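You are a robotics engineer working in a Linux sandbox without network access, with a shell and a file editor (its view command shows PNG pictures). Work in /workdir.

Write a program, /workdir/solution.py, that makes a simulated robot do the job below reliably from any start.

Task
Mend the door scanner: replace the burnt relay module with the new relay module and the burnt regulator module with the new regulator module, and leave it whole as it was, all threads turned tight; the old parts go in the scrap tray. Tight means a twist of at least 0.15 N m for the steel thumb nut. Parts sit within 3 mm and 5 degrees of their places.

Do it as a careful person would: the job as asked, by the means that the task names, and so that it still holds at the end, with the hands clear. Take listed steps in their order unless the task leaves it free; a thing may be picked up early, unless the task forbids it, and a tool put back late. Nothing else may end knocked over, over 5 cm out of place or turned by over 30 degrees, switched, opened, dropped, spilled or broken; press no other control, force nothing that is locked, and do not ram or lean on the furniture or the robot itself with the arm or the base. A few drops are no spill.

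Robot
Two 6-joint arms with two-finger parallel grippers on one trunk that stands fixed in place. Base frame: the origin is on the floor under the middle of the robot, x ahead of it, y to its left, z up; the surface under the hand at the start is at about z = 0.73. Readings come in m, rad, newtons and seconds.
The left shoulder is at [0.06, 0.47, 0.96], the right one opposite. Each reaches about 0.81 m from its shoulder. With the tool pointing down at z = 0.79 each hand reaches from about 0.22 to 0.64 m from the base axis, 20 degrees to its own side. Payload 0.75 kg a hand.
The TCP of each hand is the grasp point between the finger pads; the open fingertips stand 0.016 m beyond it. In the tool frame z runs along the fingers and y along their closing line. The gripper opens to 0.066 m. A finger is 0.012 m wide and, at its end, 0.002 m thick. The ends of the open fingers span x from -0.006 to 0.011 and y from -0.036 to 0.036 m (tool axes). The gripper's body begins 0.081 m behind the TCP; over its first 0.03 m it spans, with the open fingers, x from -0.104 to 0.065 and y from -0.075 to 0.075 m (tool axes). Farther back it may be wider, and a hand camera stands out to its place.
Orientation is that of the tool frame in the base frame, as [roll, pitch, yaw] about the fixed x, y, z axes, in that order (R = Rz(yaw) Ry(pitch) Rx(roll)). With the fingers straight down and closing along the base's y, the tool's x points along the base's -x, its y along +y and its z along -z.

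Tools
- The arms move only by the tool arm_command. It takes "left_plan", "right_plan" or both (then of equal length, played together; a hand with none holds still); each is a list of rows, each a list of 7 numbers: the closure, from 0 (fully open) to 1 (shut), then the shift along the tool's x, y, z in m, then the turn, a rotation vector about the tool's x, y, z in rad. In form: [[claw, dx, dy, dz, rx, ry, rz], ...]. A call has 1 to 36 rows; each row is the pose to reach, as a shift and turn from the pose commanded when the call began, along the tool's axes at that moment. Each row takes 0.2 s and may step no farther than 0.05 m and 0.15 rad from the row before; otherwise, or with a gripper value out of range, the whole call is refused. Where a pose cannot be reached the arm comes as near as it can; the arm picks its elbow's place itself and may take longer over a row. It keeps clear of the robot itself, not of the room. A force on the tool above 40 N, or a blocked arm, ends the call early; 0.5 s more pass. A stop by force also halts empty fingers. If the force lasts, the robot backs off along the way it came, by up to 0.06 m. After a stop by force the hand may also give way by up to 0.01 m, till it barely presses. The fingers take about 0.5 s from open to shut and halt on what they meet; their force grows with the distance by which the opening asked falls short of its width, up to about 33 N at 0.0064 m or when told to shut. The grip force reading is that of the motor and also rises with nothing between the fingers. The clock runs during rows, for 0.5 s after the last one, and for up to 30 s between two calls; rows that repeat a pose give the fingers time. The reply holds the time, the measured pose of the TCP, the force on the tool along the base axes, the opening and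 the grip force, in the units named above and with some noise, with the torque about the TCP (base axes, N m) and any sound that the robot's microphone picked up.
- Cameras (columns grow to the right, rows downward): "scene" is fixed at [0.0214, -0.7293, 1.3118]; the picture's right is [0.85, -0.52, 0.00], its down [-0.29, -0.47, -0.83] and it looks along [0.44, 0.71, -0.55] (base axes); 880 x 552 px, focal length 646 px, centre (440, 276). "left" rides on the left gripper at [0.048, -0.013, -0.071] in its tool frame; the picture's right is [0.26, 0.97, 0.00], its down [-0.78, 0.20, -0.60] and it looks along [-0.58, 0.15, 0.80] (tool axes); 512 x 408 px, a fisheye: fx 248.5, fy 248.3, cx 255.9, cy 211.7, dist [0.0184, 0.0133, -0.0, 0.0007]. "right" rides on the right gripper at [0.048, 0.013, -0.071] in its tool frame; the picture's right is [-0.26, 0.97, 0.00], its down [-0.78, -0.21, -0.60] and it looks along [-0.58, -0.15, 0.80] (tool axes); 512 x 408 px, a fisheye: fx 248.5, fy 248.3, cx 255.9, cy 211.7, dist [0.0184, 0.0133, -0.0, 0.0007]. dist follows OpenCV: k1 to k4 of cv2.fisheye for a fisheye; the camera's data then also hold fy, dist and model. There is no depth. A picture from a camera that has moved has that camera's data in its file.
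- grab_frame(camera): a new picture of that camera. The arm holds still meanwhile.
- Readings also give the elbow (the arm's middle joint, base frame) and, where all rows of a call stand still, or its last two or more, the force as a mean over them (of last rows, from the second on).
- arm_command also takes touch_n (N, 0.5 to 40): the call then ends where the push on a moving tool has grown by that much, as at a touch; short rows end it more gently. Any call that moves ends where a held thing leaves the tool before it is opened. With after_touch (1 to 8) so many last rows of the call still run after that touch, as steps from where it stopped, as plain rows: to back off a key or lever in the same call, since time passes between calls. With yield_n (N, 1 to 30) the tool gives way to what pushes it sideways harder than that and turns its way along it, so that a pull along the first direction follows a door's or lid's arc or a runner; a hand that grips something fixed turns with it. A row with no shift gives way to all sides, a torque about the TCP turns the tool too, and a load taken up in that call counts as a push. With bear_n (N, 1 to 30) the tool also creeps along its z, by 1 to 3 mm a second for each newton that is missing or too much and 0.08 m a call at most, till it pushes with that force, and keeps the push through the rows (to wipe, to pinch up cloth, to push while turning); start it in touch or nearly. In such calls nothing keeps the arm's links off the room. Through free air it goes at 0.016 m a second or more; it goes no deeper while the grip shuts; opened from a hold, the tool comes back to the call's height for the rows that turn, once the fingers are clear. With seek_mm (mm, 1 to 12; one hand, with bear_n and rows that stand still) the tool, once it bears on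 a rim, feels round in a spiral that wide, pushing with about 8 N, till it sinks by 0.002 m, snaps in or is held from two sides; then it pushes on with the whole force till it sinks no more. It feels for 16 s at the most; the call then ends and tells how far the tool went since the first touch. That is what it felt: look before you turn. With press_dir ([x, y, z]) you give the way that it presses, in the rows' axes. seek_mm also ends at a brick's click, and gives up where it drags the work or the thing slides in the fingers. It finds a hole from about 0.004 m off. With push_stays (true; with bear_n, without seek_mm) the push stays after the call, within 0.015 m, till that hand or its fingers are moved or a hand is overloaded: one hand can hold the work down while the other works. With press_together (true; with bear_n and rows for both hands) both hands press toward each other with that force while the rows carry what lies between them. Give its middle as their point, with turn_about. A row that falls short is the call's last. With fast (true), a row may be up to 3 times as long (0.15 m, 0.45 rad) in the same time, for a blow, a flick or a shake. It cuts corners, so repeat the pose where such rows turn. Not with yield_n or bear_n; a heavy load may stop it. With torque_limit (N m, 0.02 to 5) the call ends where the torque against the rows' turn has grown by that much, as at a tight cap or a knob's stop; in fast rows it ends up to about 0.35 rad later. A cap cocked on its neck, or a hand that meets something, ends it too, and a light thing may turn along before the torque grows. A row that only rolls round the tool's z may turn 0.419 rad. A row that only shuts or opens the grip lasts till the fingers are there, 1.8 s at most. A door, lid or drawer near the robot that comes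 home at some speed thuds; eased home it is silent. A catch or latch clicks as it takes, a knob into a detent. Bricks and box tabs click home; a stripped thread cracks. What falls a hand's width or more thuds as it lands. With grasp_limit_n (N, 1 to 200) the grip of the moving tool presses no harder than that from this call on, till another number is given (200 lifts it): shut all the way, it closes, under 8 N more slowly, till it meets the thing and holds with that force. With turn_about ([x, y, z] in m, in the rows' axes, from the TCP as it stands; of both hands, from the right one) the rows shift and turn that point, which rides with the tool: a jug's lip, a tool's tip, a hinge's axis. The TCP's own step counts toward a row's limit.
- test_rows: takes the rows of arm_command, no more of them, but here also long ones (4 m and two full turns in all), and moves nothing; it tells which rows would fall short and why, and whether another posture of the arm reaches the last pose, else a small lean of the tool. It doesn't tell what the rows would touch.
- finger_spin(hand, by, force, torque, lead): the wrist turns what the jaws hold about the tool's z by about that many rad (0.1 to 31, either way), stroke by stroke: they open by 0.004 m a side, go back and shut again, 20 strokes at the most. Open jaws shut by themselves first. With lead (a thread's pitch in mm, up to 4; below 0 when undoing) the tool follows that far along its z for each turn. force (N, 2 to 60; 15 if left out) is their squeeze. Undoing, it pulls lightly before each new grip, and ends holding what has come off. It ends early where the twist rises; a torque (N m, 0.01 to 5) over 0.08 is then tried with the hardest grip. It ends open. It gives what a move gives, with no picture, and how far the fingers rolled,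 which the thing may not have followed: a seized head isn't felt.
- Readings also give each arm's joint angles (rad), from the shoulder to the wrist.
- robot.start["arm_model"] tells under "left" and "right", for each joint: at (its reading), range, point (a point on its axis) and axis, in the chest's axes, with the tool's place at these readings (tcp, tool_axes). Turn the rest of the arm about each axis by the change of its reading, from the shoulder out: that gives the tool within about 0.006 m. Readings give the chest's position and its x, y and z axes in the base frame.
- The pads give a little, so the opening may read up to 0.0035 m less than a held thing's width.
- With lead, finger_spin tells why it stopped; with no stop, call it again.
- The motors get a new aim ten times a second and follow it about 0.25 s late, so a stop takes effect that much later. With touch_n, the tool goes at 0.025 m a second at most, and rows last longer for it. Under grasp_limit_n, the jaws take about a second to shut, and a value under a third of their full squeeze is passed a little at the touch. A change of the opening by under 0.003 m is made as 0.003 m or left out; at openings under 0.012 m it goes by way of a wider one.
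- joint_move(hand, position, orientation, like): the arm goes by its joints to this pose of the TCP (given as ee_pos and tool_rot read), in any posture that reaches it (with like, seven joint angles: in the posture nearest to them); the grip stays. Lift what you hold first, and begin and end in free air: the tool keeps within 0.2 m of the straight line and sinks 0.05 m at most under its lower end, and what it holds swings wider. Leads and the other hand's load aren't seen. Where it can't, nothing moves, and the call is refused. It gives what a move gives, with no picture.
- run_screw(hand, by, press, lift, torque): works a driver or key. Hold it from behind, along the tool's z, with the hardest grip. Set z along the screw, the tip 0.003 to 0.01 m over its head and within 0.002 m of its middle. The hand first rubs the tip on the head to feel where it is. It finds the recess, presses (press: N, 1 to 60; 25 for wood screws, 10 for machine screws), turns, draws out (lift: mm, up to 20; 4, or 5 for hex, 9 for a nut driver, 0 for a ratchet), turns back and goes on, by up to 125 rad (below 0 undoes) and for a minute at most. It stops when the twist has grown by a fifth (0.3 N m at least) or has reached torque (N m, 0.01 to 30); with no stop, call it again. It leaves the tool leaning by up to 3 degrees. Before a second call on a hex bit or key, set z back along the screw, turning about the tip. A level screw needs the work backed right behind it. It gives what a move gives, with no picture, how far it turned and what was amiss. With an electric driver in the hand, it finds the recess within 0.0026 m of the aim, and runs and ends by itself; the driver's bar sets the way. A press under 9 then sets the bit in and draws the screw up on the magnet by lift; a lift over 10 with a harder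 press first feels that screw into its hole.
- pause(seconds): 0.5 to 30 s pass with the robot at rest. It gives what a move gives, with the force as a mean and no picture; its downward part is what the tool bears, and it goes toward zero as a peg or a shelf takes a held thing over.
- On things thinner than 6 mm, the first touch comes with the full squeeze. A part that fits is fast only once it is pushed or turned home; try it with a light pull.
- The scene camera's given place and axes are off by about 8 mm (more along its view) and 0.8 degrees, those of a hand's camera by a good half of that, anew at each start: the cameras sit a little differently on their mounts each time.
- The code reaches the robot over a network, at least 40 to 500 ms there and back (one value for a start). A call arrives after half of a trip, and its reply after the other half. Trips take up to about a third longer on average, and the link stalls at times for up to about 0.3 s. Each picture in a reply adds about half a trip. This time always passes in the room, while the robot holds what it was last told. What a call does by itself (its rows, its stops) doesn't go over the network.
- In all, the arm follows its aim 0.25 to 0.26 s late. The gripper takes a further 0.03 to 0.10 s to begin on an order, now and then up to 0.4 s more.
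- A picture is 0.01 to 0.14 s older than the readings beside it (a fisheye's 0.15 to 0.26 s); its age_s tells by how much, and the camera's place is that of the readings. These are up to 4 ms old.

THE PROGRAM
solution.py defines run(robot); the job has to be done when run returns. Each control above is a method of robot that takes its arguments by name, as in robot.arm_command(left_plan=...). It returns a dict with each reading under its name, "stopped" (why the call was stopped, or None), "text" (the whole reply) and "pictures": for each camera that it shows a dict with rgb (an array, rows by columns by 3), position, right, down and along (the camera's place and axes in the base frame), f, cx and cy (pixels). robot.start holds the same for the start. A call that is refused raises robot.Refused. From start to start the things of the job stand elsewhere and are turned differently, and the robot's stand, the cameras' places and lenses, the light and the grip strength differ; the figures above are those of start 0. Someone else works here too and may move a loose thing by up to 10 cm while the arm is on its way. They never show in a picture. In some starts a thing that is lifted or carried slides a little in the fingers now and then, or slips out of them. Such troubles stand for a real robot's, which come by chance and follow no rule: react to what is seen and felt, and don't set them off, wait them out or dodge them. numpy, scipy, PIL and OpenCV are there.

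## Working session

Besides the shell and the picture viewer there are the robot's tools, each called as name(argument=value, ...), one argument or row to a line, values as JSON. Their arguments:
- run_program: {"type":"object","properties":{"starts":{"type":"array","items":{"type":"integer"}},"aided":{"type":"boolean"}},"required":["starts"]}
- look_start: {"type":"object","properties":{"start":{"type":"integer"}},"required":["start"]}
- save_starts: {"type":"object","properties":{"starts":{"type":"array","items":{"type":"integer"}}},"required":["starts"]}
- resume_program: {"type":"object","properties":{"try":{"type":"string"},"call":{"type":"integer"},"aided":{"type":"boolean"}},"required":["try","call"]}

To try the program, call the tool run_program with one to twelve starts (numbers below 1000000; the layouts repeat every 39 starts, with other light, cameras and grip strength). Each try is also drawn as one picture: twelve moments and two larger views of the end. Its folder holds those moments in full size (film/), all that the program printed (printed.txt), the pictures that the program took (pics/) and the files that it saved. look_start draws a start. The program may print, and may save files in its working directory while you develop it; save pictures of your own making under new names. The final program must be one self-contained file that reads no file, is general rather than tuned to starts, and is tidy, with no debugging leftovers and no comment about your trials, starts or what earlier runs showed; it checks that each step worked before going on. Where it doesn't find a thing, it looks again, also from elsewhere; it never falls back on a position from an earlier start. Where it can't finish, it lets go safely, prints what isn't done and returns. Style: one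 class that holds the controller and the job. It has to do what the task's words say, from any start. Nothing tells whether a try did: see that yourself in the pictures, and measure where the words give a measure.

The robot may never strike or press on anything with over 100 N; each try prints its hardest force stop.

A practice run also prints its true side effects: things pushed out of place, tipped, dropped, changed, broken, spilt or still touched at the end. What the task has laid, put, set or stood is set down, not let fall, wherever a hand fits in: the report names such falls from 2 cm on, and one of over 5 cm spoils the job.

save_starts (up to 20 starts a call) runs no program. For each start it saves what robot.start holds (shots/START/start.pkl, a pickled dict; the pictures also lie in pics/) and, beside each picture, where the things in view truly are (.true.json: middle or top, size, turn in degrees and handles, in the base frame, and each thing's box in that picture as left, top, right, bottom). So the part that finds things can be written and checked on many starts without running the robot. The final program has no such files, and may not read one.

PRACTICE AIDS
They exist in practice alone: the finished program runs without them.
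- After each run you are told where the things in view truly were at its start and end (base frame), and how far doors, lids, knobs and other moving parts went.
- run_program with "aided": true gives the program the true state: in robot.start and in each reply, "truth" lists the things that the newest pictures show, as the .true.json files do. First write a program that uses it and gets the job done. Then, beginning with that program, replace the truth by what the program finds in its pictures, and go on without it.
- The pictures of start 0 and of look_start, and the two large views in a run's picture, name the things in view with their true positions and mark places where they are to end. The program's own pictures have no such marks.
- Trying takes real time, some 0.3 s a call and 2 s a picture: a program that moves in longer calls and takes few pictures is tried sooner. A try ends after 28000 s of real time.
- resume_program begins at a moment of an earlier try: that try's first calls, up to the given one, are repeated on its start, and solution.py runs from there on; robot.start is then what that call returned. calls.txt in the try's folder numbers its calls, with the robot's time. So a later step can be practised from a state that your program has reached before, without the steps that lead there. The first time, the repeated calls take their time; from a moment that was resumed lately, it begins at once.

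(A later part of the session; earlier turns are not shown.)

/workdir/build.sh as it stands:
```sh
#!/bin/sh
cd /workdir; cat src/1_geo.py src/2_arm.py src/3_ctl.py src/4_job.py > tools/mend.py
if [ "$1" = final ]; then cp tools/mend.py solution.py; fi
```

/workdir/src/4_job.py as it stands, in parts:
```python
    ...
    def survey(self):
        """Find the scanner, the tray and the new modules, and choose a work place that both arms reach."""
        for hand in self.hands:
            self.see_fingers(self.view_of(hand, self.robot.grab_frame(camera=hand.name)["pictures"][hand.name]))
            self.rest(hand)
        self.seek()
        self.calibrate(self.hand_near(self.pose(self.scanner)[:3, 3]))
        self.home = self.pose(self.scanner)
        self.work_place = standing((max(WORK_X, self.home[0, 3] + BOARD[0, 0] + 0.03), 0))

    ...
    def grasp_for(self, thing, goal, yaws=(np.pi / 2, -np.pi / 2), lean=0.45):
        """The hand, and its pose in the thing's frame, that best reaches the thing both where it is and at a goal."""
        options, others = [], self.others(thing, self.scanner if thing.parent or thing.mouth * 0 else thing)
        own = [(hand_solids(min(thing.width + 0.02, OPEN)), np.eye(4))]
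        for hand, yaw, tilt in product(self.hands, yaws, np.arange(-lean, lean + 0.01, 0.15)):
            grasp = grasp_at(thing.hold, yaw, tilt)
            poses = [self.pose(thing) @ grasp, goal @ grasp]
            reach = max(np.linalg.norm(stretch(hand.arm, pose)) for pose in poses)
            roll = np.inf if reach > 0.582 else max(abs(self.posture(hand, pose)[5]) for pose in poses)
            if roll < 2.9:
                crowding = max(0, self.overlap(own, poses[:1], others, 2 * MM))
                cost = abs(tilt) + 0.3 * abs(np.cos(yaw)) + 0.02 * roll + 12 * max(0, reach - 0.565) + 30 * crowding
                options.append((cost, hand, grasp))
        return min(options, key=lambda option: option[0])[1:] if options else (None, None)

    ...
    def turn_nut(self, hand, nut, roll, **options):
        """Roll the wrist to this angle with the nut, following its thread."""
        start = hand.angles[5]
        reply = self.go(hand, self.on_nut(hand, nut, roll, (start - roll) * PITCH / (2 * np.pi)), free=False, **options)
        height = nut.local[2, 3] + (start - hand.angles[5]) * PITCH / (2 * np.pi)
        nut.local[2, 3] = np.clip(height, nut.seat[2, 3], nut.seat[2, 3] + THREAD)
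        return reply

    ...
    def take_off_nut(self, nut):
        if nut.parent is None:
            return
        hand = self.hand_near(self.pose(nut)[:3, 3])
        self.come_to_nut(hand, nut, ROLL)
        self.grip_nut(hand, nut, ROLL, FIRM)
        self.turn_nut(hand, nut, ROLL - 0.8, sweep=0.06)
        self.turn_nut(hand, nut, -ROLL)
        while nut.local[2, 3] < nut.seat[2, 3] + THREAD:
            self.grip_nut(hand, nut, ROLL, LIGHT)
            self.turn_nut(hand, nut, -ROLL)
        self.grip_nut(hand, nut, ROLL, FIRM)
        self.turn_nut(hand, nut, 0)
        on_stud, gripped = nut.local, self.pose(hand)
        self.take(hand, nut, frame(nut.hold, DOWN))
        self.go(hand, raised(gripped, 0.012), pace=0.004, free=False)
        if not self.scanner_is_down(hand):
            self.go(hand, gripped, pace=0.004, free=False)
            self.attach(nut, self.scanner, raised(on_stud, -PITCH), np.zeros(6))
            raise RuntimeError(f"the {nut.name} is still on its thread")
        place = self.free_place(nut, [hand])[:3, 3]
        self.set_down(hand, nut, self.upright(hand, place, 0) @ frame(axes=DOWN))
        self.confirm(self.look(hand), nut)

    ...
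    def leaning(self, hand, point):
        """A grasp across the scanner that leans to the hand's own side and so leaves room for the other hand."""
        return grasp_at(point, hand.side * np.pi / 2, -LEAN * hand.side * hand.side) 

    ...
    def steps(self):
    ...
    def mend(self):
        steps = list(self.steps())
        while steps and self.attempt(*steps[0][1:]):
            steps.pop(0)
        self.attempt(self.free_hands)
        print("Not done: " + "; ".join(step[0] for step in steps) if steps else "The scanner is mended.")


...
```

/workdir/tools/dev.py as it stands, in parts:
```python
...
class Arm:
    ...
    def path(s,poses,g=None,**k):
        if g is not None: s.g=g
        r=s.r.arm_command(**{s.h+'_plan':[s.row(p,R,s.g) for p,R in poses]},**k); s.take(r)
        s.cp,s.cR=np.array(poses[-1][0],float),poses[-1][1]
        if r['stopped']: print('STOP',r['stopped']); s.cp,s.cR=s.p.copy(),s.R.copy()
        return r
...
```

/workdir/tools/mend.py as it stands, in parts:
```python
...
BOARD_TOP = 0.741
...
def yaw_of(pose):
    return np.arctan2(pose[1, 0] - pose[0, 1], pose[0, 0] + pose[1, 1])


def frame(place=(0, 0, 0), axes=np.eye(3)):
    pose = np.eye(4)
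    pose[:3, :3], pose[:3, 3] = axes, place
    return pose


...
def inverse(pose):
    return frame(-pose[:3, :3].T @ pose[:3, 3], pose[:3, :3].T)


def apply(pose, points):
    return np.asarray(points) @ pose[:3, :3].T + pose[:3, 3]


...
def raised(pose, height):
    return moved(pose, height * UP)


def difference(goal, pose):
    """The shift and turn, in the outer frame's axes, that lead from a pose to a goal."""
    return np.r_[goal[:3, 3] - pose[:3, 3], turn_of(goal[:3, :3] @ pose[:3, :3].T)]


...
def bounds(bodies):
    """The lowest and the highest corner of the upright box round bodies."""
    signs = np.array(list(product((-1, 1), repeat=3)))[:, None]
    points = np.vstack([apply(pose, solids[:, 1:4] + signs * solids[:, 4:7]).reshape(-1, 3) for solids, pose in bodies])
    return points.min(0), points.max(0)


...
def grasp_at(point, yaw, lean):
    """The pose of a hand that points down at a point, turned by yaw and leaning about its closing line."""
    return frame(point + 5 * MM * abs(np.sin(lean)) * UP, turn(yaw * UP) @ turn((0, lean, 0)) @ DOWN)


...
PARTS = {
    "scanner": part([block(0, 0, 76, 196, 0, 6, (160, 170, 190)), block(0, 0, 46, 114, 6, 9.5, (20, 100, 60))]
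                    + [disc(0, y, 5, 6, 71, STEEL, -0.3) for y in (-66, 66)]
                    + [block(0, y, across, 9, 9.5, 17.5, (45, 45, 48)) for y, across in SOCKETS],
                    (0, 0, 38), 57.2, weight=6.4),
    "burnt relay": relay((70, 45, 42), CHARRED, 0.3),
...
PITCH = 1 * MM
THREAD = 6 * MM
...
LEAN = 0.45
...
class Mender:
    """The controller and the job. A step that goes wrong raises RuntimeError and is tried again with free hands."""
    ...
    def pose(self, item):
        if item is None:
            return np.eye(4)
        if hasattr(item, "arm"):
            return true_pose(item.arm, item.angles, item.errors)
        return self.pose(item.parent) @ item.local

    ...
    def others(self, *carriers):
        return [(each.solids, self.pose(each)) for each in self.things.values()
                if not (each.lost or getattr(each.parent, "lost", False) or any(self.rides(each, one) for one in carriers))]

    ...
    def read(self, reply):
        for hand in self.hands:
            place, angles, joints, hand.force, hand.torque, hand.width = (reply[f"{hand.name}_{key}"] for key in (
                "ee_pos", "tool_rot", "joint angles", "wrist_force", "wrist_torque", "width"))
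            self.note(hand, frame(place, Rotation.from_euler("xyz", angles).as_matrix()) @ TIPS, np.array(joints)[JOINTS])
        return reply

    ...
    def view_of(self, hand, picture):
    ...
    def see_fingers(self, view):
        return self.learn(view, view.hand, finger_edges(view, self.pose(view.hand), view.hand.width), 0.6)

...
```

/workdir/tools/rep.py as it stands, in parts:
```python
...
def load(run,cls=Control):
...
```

```bash
cd /workdir; cat shots/2/pics/000_scene.true.json | head -80; ls shots/2 shots/2/pics; cat tools/summ.py; python3 tools/summ.py
```

```text
{"time_s": 0.0, "things": [{"name": "scanner cover", "centre": [0.418, -0.115, 0.774], "size": [0.17, 0.058, 0.054], "yaw": -90.0, "tilt": 0, "foot_top_z": [0.747, 0.801], "box": [409, 309, 536, 438]}, {"name": "new relay module", "centre": [0.392, 0.037, 0.753], "size": [0.048, 0.026, 0.024], "yaw": 49.0, "tilt": 0, "foot_top_z": [0.741, 0.765], "box": [369, 310, 388, 341]}, {"name": "new regulator module", "centre": [0.341, 0.181, 0.753], "size": [0.042, 0.024, 0.024], "yaw": 126.0, "tilt": 0, "foot_top_z": [0.741, 0.765], "box": [271, 276, 303, 295]}, {"name": "steel thumb nut", "centre": [0.418, -0.049, 0.808], "size": [0.023, 0.022, 0.014], "yaw": -90.0, "tilt": 0, "foot_top_z": [0.801, 0.815], "box": [425, 315, 444, 334]}, {"name": "steel thumb nut", "centre": [0.418, -0.181, 0.808], "size": [0.023, 0.022, 0.014], "yaw": -90.0, "tilt": 0, "foot_top_z": [0.801, 0.815], "box": [499, 378, 519, 399]}, {"name": "door scrap", "top": [0.329, -0.415, 0.745], "size": [0.144, 0.094], "yaw": -90.0}, {"name": "scanner back plate", "centre": [0.418, -0.115, 0.776], "size": [0.196, 0.076, 0.071], "yaw": -90.0, "tilt": 0, "foot_top_z": [0.741, 0.812], "box": [400, 323, 542, 449]}, {"name": "scrap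 tray", "centre": [0.329, -0.415, 0.755], "size": [0.15, 0.1, 0.028], "yaw": -90.0, "tilt": 0, "foot_top_z": [0.741, 0.769]}, {"name": "grey project board", "centre": [0.406, -0.115, 0.735], "size": [0.8, 0.325, 0.011], "yaw": -90.0, "tilt": 0, "foot_top_z": [0.73, 0.741], "box": [193, 183, 800, 552]}, {"name": "leaflet", "centre": [0.682, -0.102, 0.863], "size": [0.42, 0.193, 0.265], "yaw": -91.0, "tilt": 0, "foot_top_z": [0.73, 0.995], "box": [445, 52, 797, 383]}]}shots/2:
pics
start.pkl

shots/2/pics:
000_left.json
000_left.png
000_left.true.json
000_right.json
000_right.png
000_right.true.json
000_scene.json
000_scene.png
000_scene.true.json
import json,pickle,glob,numpy as np
for s in range(39):
    try: d=pickle.load(open(f'shots/{s}/start.pkl','rb'))
    except: continue
    th={}
    for c in ['scene','left','right']:
        for t in json.load(open(f'shots/{s}/pics/000_{c}.true.json'))['things']:
            if 'centre' in t: th[(t['name'],tuple(t['centre']))]=t
    print(s,'cam',d['pictures']['scene']['position'],'L',d['left_ee_pos'],'R',d['right_ee_pos'], d['chest position'])
    print('    ',' | '.join(f"{k[0].replace('scanner ','').replace('module','').replace('steel thumb ','').replace('grey project ','')} {t['centre']} {t['yaw']:.0f}" for k,t in sorted(th.items())))
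0 cam [ 0.0214 -0.7293  1.3118] L [0.2801, 0.0715, 1.0681] R [0.3913, -0.3173, 1.0351] [-0.0001, 0.0001, 0.96]
     board [0.406, -0.065, 0.735] -90 | leaflet [0.681, -0.052, 0.863] -92 | new regulator  [0.328, 0.154, 0.753] -42 | new relay  [0.446, 0.095, 0.753] -51 | back plate [0.418, -0.065, 0.776] -90 | cover [0.418, -0.065, 0.774] -90 | scrap tray [0.329, -0.365, 0.755] -90 | nut [0.419, -0.131, 0.808] -90 | nut [0.419, 0.001, 0.808] -90
1 cam [0.0131 0.6984 1.6206] L [0.2744, 0.0903, 1.0712] R [0.3293, -0.2579, 1.0783] [0.0, -0.0001, 0.9601]
     board [0.456, -0.065, 0.735] -90 | new regulator  [0.474, 0.167, 0.753] -123 | new relay  [0.325, 0.13, 0.753] 20 | back plate [0.469, -0.065, 0.776] -90 | cover [0.469, -0.065, 0.774] -90 | scrap tray [0.379, -0.365, 0.755] -90 | nut [0.468, 0.001, 0.808] -90 | nut [0.469, -0.131, 0.808] -90
2 cam [ 0.0282 -0.4707  1.6045] L [0.3517, 0.0148, 0.9992] R [0.4695, -0.3332, 0.9966] [0.0, -0.0, 0.96]
     board [0.406, -0.115, 0.735] -90 | leaflet [0.682, -0.102, 0.863] -91 | new regulator  [0.341, 0.181, 0.753] 126 | new relay  [0.392, 0.037, 0.753] 49 | back plate [0.418, -0.115, 0.776] -90 | cover [0.418, -0.115, 0.774] -90 | scrap tray [0.329, -0.415, 0.755] -90 | nut [0.418, -0.181, 0.808] -90 | nut [0.418, -0.049, 0.808] -90
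3 cam [-0.0759 -0.9705  1.5196] L [0.3257, 0.1362, 1.0062] R [0.3274, -0.131, 1.0261] [0.0002, 0.0001, 0.96]
     board [0.406, -0.015, 0.735] -90 | leaflet [0.676, -0.015, 0.863] -90 | new regulator  [0.27, 0.307, 0.753] -100 | new relay  [0.419, 0.154, 0.753] 164 | back plate [0.418, -0.015, 0.776] -90 | cover [0.418, -0.015, 0.774] -90 | scrap tray [0.329, -0.315, 0.755] -90 | nut [0.418, -0.081, 0.808] -90 | nut [0.418, 0.051, 0.808] -90
4 cam [ 0.2728 -0.4234  1.5877] L [0.3138, 0.1629, 1.0603] R [0.276, -0.0847, 1.0709] [-0.0001, -0.0001, 0.9601]
     board [0.506, 0.085, 0.735] -90 | new regulator  [0.384, 0.42, 0.753] -19 | new relay  [0.358, 0.172, 0.753] -166 | back plate [0.518, 0.085, 0.776] -90 | cover [0.518, 0.085, 0.774] -90 | scrap tray [0.429, -0.215, 0.755] -90 | nut [0.518, 0.019, 0.808] -90 | nut [0.518, 0.151, 0.808] -90
5 cam [ 0.093  -0.0872  1.6746] L [0.3685, 0.1951, 1.0152] R [0.3258, -0.134, 1.0258] [0.0002, 0.0001, 0.9599]
     board [0.406, 0.035, 0.735] -90 | leaflet [0.676, 0.035, 0.863] -90 | new regulator  [0.442, 0.264, 0.753] -52 | new relay  [0.348, 0.215, 0.753] -127 | back plate [0.418, 0.035, 0.776] -90 | cover [0.418, 0.035, 0.774] -90 | scrap tray [0.329, -0.265, 0.755] -90 | nut [0.419, -0.031, 0.808] -90 | nut [0.419, 0.101, 0.808] -90
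6 cam [0.1196 0.8506 1.6017] L [0.3187, 0.1527, 1.051] R [0.3928, -0.1373, 0.9606] [-0.0002, 0.0002, 0.96]
     board [0.456, 0.035, 0.735] -90 | leaflet [0.734, -0.038, 0.863] -90 | new regulator  [0.31, 0.238, 0.753] -49 | new relay  [0.466, 0.191, 0.753] 155 | back plate [0.468, 0.035, 0.776] -90 | cover [0.468, 0.035, 0.774] -90 | scrap tray [0.379, -0.265, 0.755] -90 | nut [0.468, 0.101, 0.808] -90 | nut [0.469, -0.031, 0.808] -90
7 cam [-0.1822 -0.9748  1.5003] L [0.3489, 0.0475, 0.9965] R [0.3686, -0.3053, 1.0032] [0.0001, -0.0, 0.96]
     board [0.456, -0.115, 0.735] -90 | leaflet [0.736, -0.117, 0.863] -90 | new regulator  [0.384, 0.198, 0.753] 136 | new relay  [0.432, 0.072, 0.753] -132 | back plate [0.469, -0.115, 0.776] -90 | cover [0.469, -0.115, 0.774] -90 | scrap tray [0.379, -0.415, 0.755] -90 | nut [0.469, -0.181, 0.808] -90 | nut [0.469, -0.049, 0.808] -90
8 cam [ 0.1174 -0.1158  1.6963] L [0.3583, 0.215, 1.0639] R [0.27, -0.1017, 1.0595] [0.0, 0.0002, 0.9599]
     board [0.456, 0.035, 0.735] -90 | new regulator  [0.363, 0.35, 0.753] 128 | new relay  [0.401, 0.176, 0.753] -148 | back plate [0.468, 0.035, 0.776] -90 | cover [0.468, 0.035, 0.774] -90 | scrap tray [0.379, -0.265, 0.755] -90 | nut [0.468, -0.031, 0.808] -90 | nut [0.468, 0.101, 0.808] -90
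9 cam [0.0586 0.6311 1.3798] L [0.3113, 0.1684, 1.0682] R [0.3304, -0.1225, 0.9931] [0.0001, 0.0001, 0.9601]
     board [0.456, 0.035, 0.735] -90 | new regulator  [0.328, 0.349, 0.753] -108 | new relay  [0.361, 0.226, 0.753] -101 | back plate [0.468, 0.035, 0.776] -90 | cover [0.468, 0.035, 0.774] -90 | scrap tray [0.379, -0.265, 0.755] -90 | nut [0.468, -0.031, 0.808] -90 | nut [0.468, 0.101, 0.808] -90
10 cam [-0.1139  0.8504  1.5271] L [0.3292, 0.1271, 1.0411] R [0.3232, -0.1418, 1.0531] [-0.0, 0.0001, 0.9598]
     board [0.456, 0.035, 0.735] -90 | new regulator  [0.332, 0.304, 0.753] 107 | new relay  [0.311, 0.102, 0.753] 43 | back plate [0.468, 0.035, 0.776] -90 | cover [0.468, 0.035, 0.774] -90 | scrap tray [0.379, -0.265, 0.755] -90 | nut [0.468, -0.031, 0.808] -90 | nut [0.468, 0.101, 0.808] -90
11 cam [0.1867 0.7773 1.0734] L [0.3345, 0.1121, 0.9887] R [0.3304, -0.1229, 1.0065] [0.0001, 0.0002, 0.96]
     board [0.406, -0.015, 0.735] -90 | leaflet [0.68, -0.093, 0.863] -90 | new regulator  [0.375, 0.315, 0.753] -175 | new relay  [0.418, 0.171, 0.753] 101 | back plate [0.418, -0.015, 0.776] -90 | cover [0.418, -0.015, 0.774] -90 | scrap tray [0.329, -0.315, 0.755] -90 | nut [0.419, -0.081, 0.808] -90 | nut [0.419, 0.051, 0.808] -90
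12 cam [ 0.1178 -0.0893  1.6919] L [0.3403, 0.0925, 1.0294] R [0.3795, -0.2584, 0.987] [-0.0001, 0.0, 0.96]
     board [0.406, -0.065, 0.735] -90 | leaflet [0.683, -0.066, 0.863] -90 | new regulator  [0.362, 0.181, 0.753] -107 | new relay  [0.264, 0.11, 0.753] -97 | back plate [0.418, -0.065, 0.776] -90 | cover [0.418, -0.065, 0.774] -90 | scrap tray [0.329, -0.365, 0.755] -90 | nut [0.418, -0.131, 0.808] -90 | nut [0.418, 0.001, 0.808] -90
13 cam [ 0.075  -0.7319  1.776 ] L [0.3871, 0.1538, 0.9618] R [0.3344, -0.1114, 1.0401] [0.0001, -0.0, 0.9601]
     board [0.456, 0.035, 0.735] -90 | leaflet [0.733, 0.048, 0.863] -88 | new regulator  [0.375, 0.337, 0.753] 112 | new relay  [0.302, 0.186, 0.753] 91 | back plate [0.468, 0.035, 0.776] -90 | cover [0.468, 0.035, 0.774] -90 | scrap tray [0.379, -0.265, 0.755] -90 | nut [0.468, -0.031, 0.808] -90 | nut [0.468, 0.101, 0.808] -90
14 cam [0.2568 0.6892 1.367 ] L [0.3722, 0.1877, 1.0073] R [0.3244, -0.1382, 0.9901] [-0.0, -0.0003, 0.9601]
     board [0.456, 0.035, 0.735] -90 | leaflet [0.728, 0.042, 0.863] -90 | new regulator  [0.294, 0.31, 0.748] 170 | new relay  [0.306, 0.126, 0.753] 67 | back plate [0.468, 0.035, 0.776] -90 | cover [0.468, 0.035, 0.774] -90 | scrap tray [0.379, -0.265, 0.755] -90 | nut [0.468, -0.031, 0.808] -90 | nut [0.468, 0.101, 0.808] -90
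15 cam [0.1223 0.5751 1.4037] L [0.2617, 0.1232, 1.0829] R [0.3923, -0.1405, 0.9615] [0.0001, 0.0001, 0.96]
     board [0.406, 0.035, 0.735] -90 | leaflet [0.686, 0.075, 0.863] -90 | new regulator  [0.29, 0.267, 0.753] 25 | new relay  [0.318, 0.171, 0.753] -76 | back plate [0.418, 0.035, 0.776] -90 | cover [0.418, 0.035, 0.774] -90 | scrap tray [0.329, -0.265, 0.755] -90 | nut [0.418, -0.031, 0.808] -90 | nut [0.418, 0.101, 0.808] -90
16 cam [0.074  0.1996 2.048 ] L [0.3183, 0.152, 1.0239] R [0.3367, -0.1028, 0.9942] [0.0001, -0.0001, 0.9599]
     board [0.456, 0.035, 0.735] -90 | leaflet [0.726, 0.035, 0.863] -90 | new regulator  [0.381, 0.35, 0.753] -139 | new relay  [0.306, 0.194, 0.751] 166 | back plate [0.468, 0.035, 0.776] -90 | cover [0.468, 0.035, 0.774] -90 | scrap tray [0.379, -0.265, 0.755] -90 | nut [0.468, -0.031, 0.808] -90 | nut [0.468, 0.101, 0.808] -90
17 cam [0.0468 0.6747 1.2344] L [0.3644, 0.2029, 0.9994] R [0.332, -0.1186, 1.0304] [0.0002, -0.0003, 0.9601]
     board [0.456, 0.035, 0.735] -90 | leaflet [0.73, 0.06, 0.863] -90 | new regulator  [0.31, 0.309, 0.753] 107 | new relay  [0.463, 0.173, 0.753] -71 | back plate [0.468, 0.035, 0.776] -90 | cover [0.468, 0.035, 0.774] -90 | scrap tray [0.379, -0.265, 0.755] -90 | nut [0.468, -0.031, 0.808] -90 | nut [0.468, 0.101, 0.808] -90
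18 cam [-0.0147  0.0254  1.9937] L [0.3718, 0.1904, 1.0299] R [0.3378, -0.098, 1.0183] [0.0001, 0.0, 0.96]
     board [0.456, 0.035, 0.735] -90 | leaflet [0.726, 0.035, 0.863] -90 | new regulator  [0.425, 0.275, 0.753] 81 | new relay  [0.278, 0.16, 0.743] 76 | back plate [0.468, 0.035, 0.776] -90 | cover [0.468, 0.035, 0.774] -90 | scrap tray [0.379, -0.265, 0.755] -90 | nut [0.469, -0.031, 0.808] -90 | nut [0.469, 0.101, 0.808] -90
19 cam [0.1295 0.6227 1.3327] L [0.2592, 0.1292, 1.0902] R [0.3245, -0.1387, 1.05] [0.0, 0.0001, 0.96]
     board [0.456, 0.035, 0.735] -90 | new regulator  [0.408, 0.291, 0.753] -22 | new relay  [0.33, 0.134, 0.753] 102 | back plate [0.468, 0.035, 0.776] -90 | cover [0.468, 0.035, 0.774] -90 | scrap tray [0.379, -0.265, 0.755] -90 | nut [0.468, -0.031, 0.808] -90 | nut [0.468, 0.101, 0.808] -90
20 cam [-0.1224  0.3478  1.3791] L [0.3495, 0.0393, 1.0006] R [0.4518, -0.3156, 1.0139] [-0.0001, 0.0001, 0.9601]
     board [0.406, -0.115, 0.735] -90 | leaflet [0.684, -0.121, 0.863] -91 | new regulator  [0.34, 0.186, 0.753] 37 | new relay  [0.384, 0.044, 0.753] -52 | back plate [0.418, -0.115, 0.776] -90 | cover [0.418, -0.115, 0.774] -90 | scrap tray [0.329, -0.415, 0.755] -90 | nut [0.418, -0.181, 0.808] -90 | nut [0.418, -0.049, 0.808] -90
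21 cam [-0.1556  0.4841  1.3609] L [0.3272, 0.1333, 1.0355] R [0.3294, -0.1252, 1.0342] [0.0, -0.0, 0.9601]
     board [0.406, -0.015, 0.735] -90 | leaflet [0.682, -0.022, 0.863] -90 | new regulator  [0.343, 0.327, 0.753] 137 | new relay  [0.35, 0.069, 0.753] -92 | back plate [0.418, -0.015, 0.776] -90 | cover [0.418, -0.015, 0.774] -90 | scrap tray [0.329, -0.315, 0.755] -90 | nut [0.418, -0.081, 0.808] -90 | nut [0.418, 0.051, 0.808] -90
22 cam [ 0.2441 -0.1265  1.712 ] L [0.3747, 0.1836, 0.9903] R [0.3332, -0.1151, 1.0076] [0.0001, 0.0001, 0.9601]
     board [0.456, 0.035, 0.735] -90 | leaflet [0.726, 0.035, 0.863] -90 | new regulator  [0.431, 0.297, 0.753] -151 | new relay  [0.49, 0.224, 0.753] 87 | back plate [0.468, 0.035, 0.776] -90 | cover [0.468, 0.035, 0.774] -90 | scrap tray [0.379, -0.265, 0.755] -90 | nut [0.469, -0.031, 0.808] -90 | nut [0.469, 0.101, 0.808] -90
23 cam [ 0.2163 -0.7661  1.3548] L [0.3425, 0.0818, 1.0029] R [0.3569, -0.2165, 1.0146] [0.0002, -0.0, 0.96]
     board [0.456, -0.065, 0.735] -90 | leaflet [0.737, -0.065, 0.863] -90 | new regulator  [0.439, 0.139, 0.753] -171 | new relay  [0.554, 0.024, 0.753] -155 | back plate [0.468, -0.065, 0.776] -90 | cover [0.468, -0.065, 0.774] -90 | scrap tray [0.379, -0.365, 0.755] -90 | nut [0.469, -0.131, 0.808] -90 | nut [0.469, 0.001, 0.808] -90
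24 cam [ 0.1903 -0.6307  1.4994] L [0.3306, 0.1246, 1.0323] R [0.3245, -0.1387, 1.0466] [0.0, 0.0003, 0.96]
     board [0.406, -0.015, 0.735] -90 | leaflet [0.681, -0.039, 0.863] -89 | new regulator  [0.268, 0.28, 0.753] 52 | new relay  [0.445, 0.158, 0.753] 125 | back plate [0.418, -0.015, 0.776] -90 | cover [0.418, -0.015, 0.774] -90 | scrap tray [0.329, -0.315, 0.755] -90 | nut [0.418, -0.081, 0.808] -90 | nut [0.418, 0.051, 0.808] -90
25 cam [-0.0287  0.7859  1.6577] L [0.3197, 0.1507, 1.0521] R [0.3253, -0.1362, 0.9912] [-0.0001, -0.0002, 0.96]
     board [0.406, -0.015, 0.735] -90 | leaflet [0.676, -0.015, 0.863] -90 | new regulator  [0.393, 0.276, 0.753] 32 | new relay  [0.291, 0.178, 0.753] 41 | back plate [0.418, -0.015, 0.776] -90 | cover [0.418, -0.015, 0.774] -90 | scrap tray [0.329, -0.315, 0.755] -90 | nut [0.418, -0.081, 0.808] -90 | nut [0.418, 0.051, 0.808] -90
26 cam [ 0.2063 -0.4753  1.5231] L [0.3656, 0.2018, 0.9853] R [0.2855, -0.0403, 1.0549] [-0.0001, -0.0, 0.9598]
     board [0.456, 0.085, 0.735] -90 | leaflet [0.733, 0.07, 0.863] -90 | new regulator  [0.383, 0.383, 0.753] 73 | new relay  [0.299, 0.269, 0.753] 101 | back plate [0.468, 0.085, 0.776] -90 | cover [0.468, 0.085, 0.774] -90 | scrap tray [0.379, -0.215, 0.755] -90 | nut [0.468, 0.019, 0.808] -90 | nut [0.468, 0.151, 0.808] -90
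27 cam [ 0.1657 -0.1762  1.7021] L [0.3637, 0.2054, 1.0531] R [0.32, -0.147, 1.0145] [0.0001, 0.0001, 0.96]
     board [0.456, 0.035, 0.735] -90 | new regulator  [0.368, 0.356, 0.753] 117 | new relay  [0.446, 0.225, 0.753] 28 | back plate [0.468, 0.035, 0.776] -90 | cover [0.468, 0.035, 0.774] -90 | scrap tray [0.379, -0.265, 0.755] -90 | nut [0.468, -0.031, 0.808] -90 | nut [0.468, 0.101, 0.808] -90
28 cam [ 0.1609 -0.7953  1.3064] L [0.3482, 0.0498, 0.9605] R [0.3878, -0.2447, 1.0345] [0.0001, -0.0, 0.9599]
     board [0.406, -0.065, 0.735] -90 | leaflet [0.685, -0.081, 0.863] -91 | new regulator  [0.36, 0.156, 0.753] 105 | new relay  [0.342, 0.042, 0.753] 171 | back plate [0.418, -0.065, 0.776] -90 | cover [0.418, -0.065, 0.774] -90 | scrap tray [0.329, -0.365, 0.755] -90 | nut [0.418, -0.131, 0.808] -90 | nut [0.418, 0.001, 0.808] -90
29 cam [-0.0975  0.7082  1.7633] L [0.2665, 0.113, 1.0737] R [0.329, -0.1275, 1.0491] [-0.0, -0.0001, 0.9599]
     board [0.456, 0.035, 0.735] -90 | new regulator  [0.302, 0.348, 0.753] -114 | new relay  [0.494, 0.217, 0.753] 42 | back plate [0.468, 0.035, 0.776] -90 | cover [0.468, 0.035, 0.774] -90 | scrap tray [0.379, -0.265, 0.755] -90 | nut [0.468, 0.101, 0.808] -90 | nut [0.469, -0.031, 0.808] -90
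30 cam [ 0.1267 -0.6957  1.3994] L [0.3405, 0.0918, 1.0009] R [0.3606, -0.21, 1.049] [0.0, 0.0002, 0.9598]
     board [0.456, -0.065, 0.735] -90 | new regulator  [0.432, 0.145, 0.753] -109 | new relay  [0.337, 0.125, 0.753] 65 | back plate [0.469, -0.065, 0.776] -90 | cover [0.469, -0.065, 0.774] -90 | scrap tray [0.379, -0.365, 0.755] -90 | nut [0.468, 0.001, 0.808] -90 | nut [0.469, -0.131, 0.808] -90
31 cam [ 0.1568 -0.1026  1.6926] L [0.3511, 0.0227, 0.9598] R [0.3342, -0.2928, 1.0058] [0.0002, 0.0001, 0.9602]
     board [0.406, -0.115, 0.735] -90 | leaflet [0.676, -0.115, 0.863] -90 | new regulator  [0.408, 0.11, 0.753] -52 | new relay  [0.267, 0.012, 0.753] 111 | back plate [0.418, -0.115, 0.776] -90 | cover [0.418, -0.115, 0.774] -90 | scrap tray [0.329, -0.415, 0.755] -90 | nut [0.418, -0.181, 0.808] -90 | nut [0.418, -0.049, 0.808] -90
32 cam [0.1621 0.5807 1.3698] L [0.329, 0.1278, 1.0032] R [0.3294, -0.1254, 1.0471] [-0.0001, 0.0001, 0.9599]
     board [0.456, 0.035, 0.735] -90 | new regulator  [0.431, 0.261, 0.753] 154 | new relay  [0.303, 0.198, 0.753] -108 | back plate [0.468, 0.035, 0.776] -90 | cover [0.468, 0.035, 0.774] -90 | scrap tray [0.379, -0.265, 0.755] -90 | nut [0.468, -0.031, 0.808] -90 | nut [0.468, 0.101, 0.808] -90
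33 cam [ 0.0531 -0.8476  1.7257] L [0.3404, 0.0912, 0.9876] R [0.2689, -0.105, 1.0684] [0.0002, -0.0001, 0.96]
     board [0.406, -0.015, 0.735] -90 | leaflet [0.678, -0.01, 0.863] -90 | new regulator  [0.398, 0.288, 0.753] 180 | new relay  [0.36, 0.161, 0.753] -160 | back plate [0.418, -0.015, 0.776] -90 | cover [0.418, -0.015, 0.774] -90 | scrap tray [0.329, -0.315, 0.755] -90 | nut [0.418, -0.081, 0.808] -90 | nut [0.418, 0.051, 0.808] -90
34 cam [ 0.2068 -0.0619  1.7037] L [0.3101, 0.1703, 1.0642] R [0.3396, -0.0942, 1.0289] [-0.0002, 0.0001, 0.96]
     board [0.456, 0.035, 0.735] -90 | new regulator  [0.445, 0.284, 0.753] 143 | new relay  [0.332, 0.159, 0.753] -153 | back plate [0.468, 0.035, 0.776] -90 | cover [0.468, 0.035, 0.774] -90 | scrap tray [0.379, -0.265, 0.755] -90 | nut [0.468, -0.031, 0.808] -90 | nut [0.468, 0.101, 0.808] -90
35 cam [0.2633 0.6151 1.5175] L [0.3679, 0.1975, 1.0383] R [0.346, -0.0687, 1.0191] [0.0002, 0.0001, 0.96]
     board [0.506, 0.085, 0.735] -90 | new regulator  [0.379, 0.381, 0.753] 117 | new relay  [0.401, 0.283, 0.753] -73 | back plate [0.518, 0.085, 0.776] -90 | cover [0.518, 0.085, 0.774] -90 | scrap tray [0.429, -0.215, 0.755] -90 | nut [0.518, 0.019, 0.808] -90 | nut [0.518, 0.151, 0.808] -90
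36 cam [ 0.0966 -0.7534  1.3445] L [0.2794, 0.0735, 1.0793] R [0.3498, -0.2277, 1.013] [-0.0001, 0.0, 0.9599]
     board [0.406, -0.065, 0.735] -90 | leaflet [0.681, -0.077, 0.863] -90 | new regulator  [0.376, 0.252, 0.753] 79 | new relay  [0.332, 0.018, 0.753] 13 | back plate [0.419, -0.065, 0.776] -90 | cover [0.419, -0.065, 0.774] -90 | scrap tray [0.329, -0.365, 0.755] -90 | nut [0.418, 0.001, 0.808] -90 | nut [0.419, -0.131, 0.808] -90
37 cam [ 0.1609 -0.0139  1.7296] L [0.3374, 0.1024, 1.0266] R [0.322, -0.1445, 1.0188] [-0.0, 0.0, 0.9598]
     board [0.406, -0.015, 0.735] -90 | leaflet [0.683, -0.013, 0.863] -92 | new regulator  [0.297, 0.284, 0.753] 172 | new relay  [0.393, 0.115, 0.753] 166 | back plate [0.418, -0.015, 0.776] -90 | cover [0.418, -0.015, 0.774] -90 | scrap tray [0.329, -0.315, 0.755] -90 | nut [0.418, -0.081, 0.808] -90 | nut [0.418, 0.051, 0.808] -90
38 cam [-0.0089  0.6649  1.2269] L [0.3218, 0.1453, 1.0569] R [0.3664, -0.1995, 1.0419] [-0.0001, 0.0001, 0.96]
     board [0.406, -0.015, 0.735] -90 | leaflet [0.676, -0.015, 0.863] -90 | new regulator  [0.316, 0.314, 0.753] -92 | new relay  [0.35, 0.161, 0.753] -113 | back plate [0.419, -0.015, 0.776] -90 | cover [0.419, -0.015, 0.774] -90 | scrap tray [0.329, -0.315, 0.755] -90 | nut [0.418, 0.051, 0.808] -90 | nut [0.419, -0.081, 0.808] -90
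```

```bash
cd /workdir; python3 - <<'E'
import re
p='src/4_job.py'; s=open(p).read()
s=s.replace("return grasp_at(point, hand.side * np.pi / 2, -LEAN * hand.side * hand.side) ","return grasp_at(point, hand.side * np.pi / 2, LEAN)")
s=s.replace("self.others(thing, self.scanner if thing.parent or thing.mouth * 0 else thing)","self.others(thing.parent or thing)")
s=s.replace("""self.see_fingers(self.view_of(hand, self.robot.grab_frame(camera=hand.name)["pictures"][hand.name]))""","self.see_fingers(self.look(hand))")
s=s.replace("""        nut.local[2, 3] = np.clip(height, nut.seat[2, 3], nut.seat[2, 3] + THREAD)
""","""        nut.local = raised(nut.seat, np.clip(height - nut.seat[2, 3], 0, THREAD))
""")
s=s.replace("while nut.local[2, 3] < nut.seat[2, 3] + THREAD:","while nut.local[2, 3] < nut.seat[2, 3] + THREAD - 0.1 * PITCH:")
open(p,'w').write(s)
E
cat > tools/devrun.py <<'E'
"""dev wrapper: logs everything, allows resume"""
import numpy as np, pickle, time, traceback, copy, sys
import mend
from mend import *
np.set_printoptions(precision=1,suppress=True,linewidth=200)
class Rec:
    def __init__(s,robot,n0=0):
        s._r=robot; s.start=robot.start; s.Refused=robot.Refused; s.n=n0; s.log={n0:('start',{},s._strip(robot.start))}; s.t=robot.start.get('time_s',0); s.truth=robot.start.get('truth'); s.last=robot.start
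    def _strip(s,r):
        d=dict(r); d['pictures']={c:{k:v for k,v in p.items() if k!='rgb'} for c,p in r.get('pictures',{}).items()}; d.pop('text',None); return d
    def __getattr__(s,name):
        f=getattr(s._r,name)
        def g(**k):
            r=f(**k); s.n+=1; s.log[s.n]=(name,k,s._strip(r)); s.t=r.get('time_s',s.t)
            if name=='grab_frame' and r.get('truth') is not None: s.truth=r['truth']
            if r.get('heard'): print(f'   #{s.n} HEARD',r['heard'])
            if r.get('stopped'): print(f'   #{s.n} STOPPED',r['stopped'])
            return r
        return g
TRUE={'scanner':'scanner back plate','cover':'scanner cover','new relay':'new relay module','new regulator':'new regulator module','burnt relay':'burnt relay module','burnt regulator':'burnt regulator module','left nut':'steel thumb nut','right nut':'steel thumb nut','scrap tray':'scrap tray','clamp':'clamp','coil board':'coil'}
def P(T): return f"({T[0,3]*1e3:.1f},{T[1,3]*1e3:.1f},{(T[2,3]-BOARD_TOP)*1e3:.1f}|{np.degrees(yaw_of(T)):.1f},t{np.degrees(np.arccos(min(1,abs(T[2,2])))):.1f})"
class Dev(Mender):
    depth=0
    def say(s,*a): print(f"#{s.robot.n} "+'  '*s.depth+' '.join(str(x) for x in a))
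    def state(s): return pickle.dumps({k:v for k,v in s.__dict__.items() if k not in('robot','snaps','steps_log','depth','last_share','shares')})
    def look(s,hand):
        s.snaps[s.robot.n+1]=s.state()
        return super().look(hand)
    def tr(s,thing):
        if not s.robot.truth: return ''
        c=apply(s.pose(thing),np.mean(bounds([(thing.solids,np.eye(4))]),0))
        ts=[t for t in s.robot.truth if TRUE[thing.name] in t['name'] and 'centre' in t]
        if not ts: return 'T-'
        t=min(ts,key=lambda t:np.linalg.norm(np.array(t['centre'])-c))
        dy=(np.degrees(yaw_of(s.pose(thing)))-t['yaw']-90+180)%360-180
        return f"err{(c-np.array(t['centre']))*1e3} dyaw {dy:.1f} tilt {t['tilt']}"
    def learn(s,view,item,model,least,guess=None):
        before=s.pose(item); rel=inverse(view.pose)@before
        f=mend.fit; got=[]
        def spy(*a): r=f(*a); got.append(r); return r
        mend.fit=spy
        try: ok=super().learn(view,item,model,least,guess)
        finally: mend.fit=f
        m,sh,_=got[0]; d=difference(m@before,before)
        s.say(f"see {view.hand.name[0]} {item.name}: {'ok' if ok else 'NO'} {sh if sh is None else round(sh,2)} d{d[:3]*1e3}{np.degrees(d[3:])} {P(s.pose(item))}", s.tr(item) if not hasattr(item,'arm') else '')
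        return ok
    def match(s,view,thing,pose,spread):
        r=super().match(view,thing,pose,spread); s.say(f"match {thing.name} {r[0]:.2f} {P(r[1])}"); return r
    def settle(s,hand,goal,near=0.0007,point=np.zeros(3)):
        n=s.robot.n; super().settle(hand,goal,near,point); d=difference(goal@frame(point),s.pose(hand)@frame(point))
        s.say(f"settle {hand.name[0]} {s.robot.n-n} calls miss{d[:3]*1e3}{np.degrees(d[3:])}")
    def grip(s,hand,opening,*a,**k):
        super().grip(hand,opening,*a,**k); s.say(f"grip {hand.name[0]} {opening*1e3:.0f} {a} -> {hand.width*1e3:.1f}")
    def attempt(s,step,*a):
        s.steps_log.append((s.robot.n,step.__name__,s.state()))
        s.say(f"===== STEP {len(s.steps_log)-1} {step.__name__} {[getattr(x,'name',x) for x in a]} t={s.robot.t:.0f}")
        return super().attempt(step,*a)
def traced(name):
    def f(s,*a,**k):
        s.say(name,*[P(x) if isinstance(x,np.ndarray) and x.shape==(4,4) else getattr(x,'name',x) for x in a],k or '')
        s.depth+=1
        try: return getattr(Mender,name)(s,*a,**k)
        finally: s.depth-=1
    return f
for n in 'pick set_down enter hold_down pull tighten free_hands put_aside seek look_over inspect move release'.split():
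    if hasattr(Mender,n): setattr(Dev,n,traced(n))
def make_run(resume=None,step=0,stop=None,cls=Dev):
    def run(robot):
        t0=time.process_time()
        if resume:
            log=pickle.load(open(f'/workdir/runs/{resume}/steps.pkl','rb')); n0,_,st=log[step]
            M=cls.__new__(cls); M.__dict__.update(pickle.loads(st)); M.robot=Rec(robot,n0); M.steps_log=log[:step]
            for t in M.things.values(): t.__dict__.update(PARTS[t.name])
        else:
            M=cls.__new__(cls); M.steps_log=[]; M.snaps={}; M.__init__(Rec(robot))
        M.snaps={}
        allsteps=list(Mender.steps(M)); M.steps=lambda: allsteps[step:stop]
        st=M.state; M.state=lambda: pickle.dumps({k:v for k,v in M.__dict__.items() if k not in('robot','snaps','steps_log','depth','steps','state')})
        try: M.mend()
        except Exception: traceback.print_exc(file=sys.stdout)
        print('END calls',M.robot.n,'time',M.robot.t,'cpu',time.process_time()-t0)
        pickle.dump(M.robot.log,open('log.pkl','wb')); pickle.dump(M.snaps,open('snaps.pkl','wb')); pickle.dump(M.steps_log,open('steps.pkl','wb'))
    return run
E
cat > dev.sh <<'E'
#!/bin/sh
# usage: dev.sh "args for make_run"
cd /workdir; ./build.sh
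cat > solution.py <<X
import sys; sys.path.insert(0,'/workdir/tools')
from devrun import *
run=make_run($1)
X
E
chmod +x dev.sh; ./dev.sh "stop=4"; cd tools; python3 -c "import devrun"; cat ../runs/020_start2/calls.txt | head -5;  ls ../runs/020_start2/pics | head -5
```

```text
1 3.1 s arm_command
2 6.1 s arm_command
3 6.4 s grab_frame
4 8.6 s arm_command
5 8.7 s grab_frame
1001_right.json
1001_right.png
1005_right.json
1005_right.png
1009_right.json
```

run_program(
  starts=[2],
  aided=true,
)

```text
start 2: the program ran to its end; ended at 198 s after 126 calls; force stops 0; side effects: door plate was pushed out of place; picture: runs/021_start2/film.png
truly, at the start (base frame, m): scanner cover middle [0.418, -0.115, 0.774], turned -90.0 degrees; new relay module middle [0.392, 0.037, 0.753], turned 49.0 degrees; new regulator module middle [0.341, 0.181, 0.753], turned 126.0 degrees; steel thumb nut middle [0.418, -0.049, 0.808], turned -90.0 degrees; steel thumb nut middle [0.418, -0.181, 0.808], turned -90.0 degrees; door scrap top [0.329, -0.415, 0.745], turned -90.0 degrees; scanner back plate middle [0.418, -0.115, 0.776], turned -90.0 degrees; scrap tray middle [0.329, -0.415, 0.755], turned -90.0 degrees; grey project board middle [0.406, -0.115, 0.735], turned -90.0 degrees; leaflet middle [0.682, -0.102, 0.863], turned -91.0 degrees
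truly, at the end (base frame, m): scanner cover middle [0.375, -0.003, 0.774], turned -91.0 degrees; new relay module middle [0.267, 0.003, 0.753], turned -90.0 degrees; new regulator module middle [0.341, 0.181, 0.753], turned 126.0 degrees; steel thumb nut middle [0.376, 0.063, 0.808], turned -91.0 degrees; steel thumb nut middle [0.375, -0.069, 0.808], turned -91.0 degrees; door scrap top [0.329, -0.415, 0.745], turned -90.0 degrees; scrap tray middle [0.329, -0.415, 0.755], turned -90.0 degrees; grey project board middle [0.406, -0.115, 0.735], turned -90.0 degrees; scanner back plate middle [0.375, -0.003, 0.776], turned -91.0 degrees; leaflet middle [0.682, -0.102, 0.863], turned -91.0 degrees
#87     grip r 0 () -> 57.2
#87   set_down right scanner (375.0,0.0,0.0|0.0,t0.0) 
#90     see r scanner: ok 0.7 d[ 0.1 -0.2  0.1][ 0.3 -0.1  0. ] (375.9,-1.3,11.2|0.2,t0.4) err[-1.3  1.6 -2.3] dyaw 1.2 tilt 0
#91     settle r 1 calls miss[-0.4  1.6  0.4][-0.1  0.5 -0.1]
#92     release right scanner None (374.6,-3.0,0.0|0.1,t0.0) 
#93       grip r 75 () -> 65.9
#95   see r scanner: ok 0.77 d[-0.4  0.6 -1.5][-0.1  0.   0.1] (374.6,-2.9,0.0|0.3,t0.0) err[-0.4  0.1  0.5] dyaw 1.3 tilt 0
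#95 ===== STEP 2 calibrate ['left'] t=148
#95 look_over left [ 0.4 -0.   0.7] 0.15 0 
#101   see l left: ok 0.97 d[-0.  0.  0.][-0. -0. -0.] (368.7,8.5,145.4|98.4,t0.9) 
#101 look_over left [ 0.4 -0.   0.7] 0.13 1.5 
#103   see l left: ok 1.0 d[0. 0. 0.][-0.  0. -0.] (371.6,0.9,130.3|-108.1,t0.3) 
#103 match scanner 0.78 (379.0,-4.3,-1.7|-0.2,t0.3)
#103 see l scanner: ok 0.78 d[ 4.3 -1.4 -1.6][ 0.1 -0.2 -0.5] (376.2,-3.0,0.0|-0.1,t0.0) err[ 1.2 -0.   0.5] dyaw 0.9 tilt 0
#103 look_over left [ 0.4 -0.   0.7] 0.13 -1.5 
#106   see l left: ok 0.83 d[-0.  0.  0.][ 0. -0.  0.] (370.8,4.1,127.6|88.9,t0.4) 
#106 see l scanner: ok 0.77 d[ 0.7 -0.6 -0.6][-0.3 -0.5  0. ] (376.0,-2.9,0.0|-0.1,t0.0) err[1.  0.1 0.5] dyaw 0.9 tilt 0
#106 look_over left [ 0.4 -0.   0.7] 0.17 0.7 
#109   see l left: ok 0.99 d[ 0. -0.  0.][ 0.  0. -0.] (364.6,13.3,169.0|-165.5,t0.5) 
#109 see l scanner: ok 0.77 d[-0.1  1.2 -0.1][0.2 0.1 0.4] (376.1,-3.2,0.0|0.0,t0.0) err[ 1.1 -0.2  0.5] dyaw 1.0 tilt 0
#109 ===== STEP 3 calibrate ['right'] t=171
#109 look_over right [ 0.4 -0.   0.7] 0.15 0 
#114   see r right: ok 1.0 d[-0. -0.  0.][0. 0. 0.] (370.6,-10.1,147.2|173.3,t0.6) 
#114 match scanner 0.80 (376.8,-1.8,-0.9|0.1,t0.3)
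#114 see r scanner: ok 0.82 d[ 0.8  1.4 -0.7][0.  0.  0.1] (376.1,-3.1,0.0|0.0,t0.0) err[ 1.1 -0.1  0.5] dyaw 1.0 tilt 0
#114 look_over right [ 0.4 -0.   0.7] 0.13 1.5 
#116   see r right: ok 1.0 d[-0.  0. -0.][ 0. -0. -0.] (377.2,-7.8,128.4|132.4,t0.3) 
#116 see r scanner: ok 0.88 d[-0.3  0.1 -0.6][0.  0.1 0. ] (376.1,-3.1,0.0|0.0,t0.0) err[ 1.1 -0.1  0.5] dyaw 1.0 tilt 0
#116 look_over right [ 0.4 -0.   0.7] 0.13 -1.5 
#119   see r right: ok 0.88 d[ 0. -0.  0.][0. 0. 0.] (375.1,-5.9,123.6|-0.4,t0.6) 
#119 see r scanner: ok 0.73 d[ 0.6  0.4 -0.2][ 0.  -0.2 -0. ] (376.1,-3.1,0.0|-0.0,t0.0) err[ 1.1 -0.1  0.5] dyaw 1.0 tilt 0
#119 ===== STEP 4 f [] t=187
#119 free_hands 
#120   grip l 84 () -> 65.9
#122   grip r 84 () -> 65.9
The scanner is mended.
END calls 126 time 198.3 cpu 24.934814858
```

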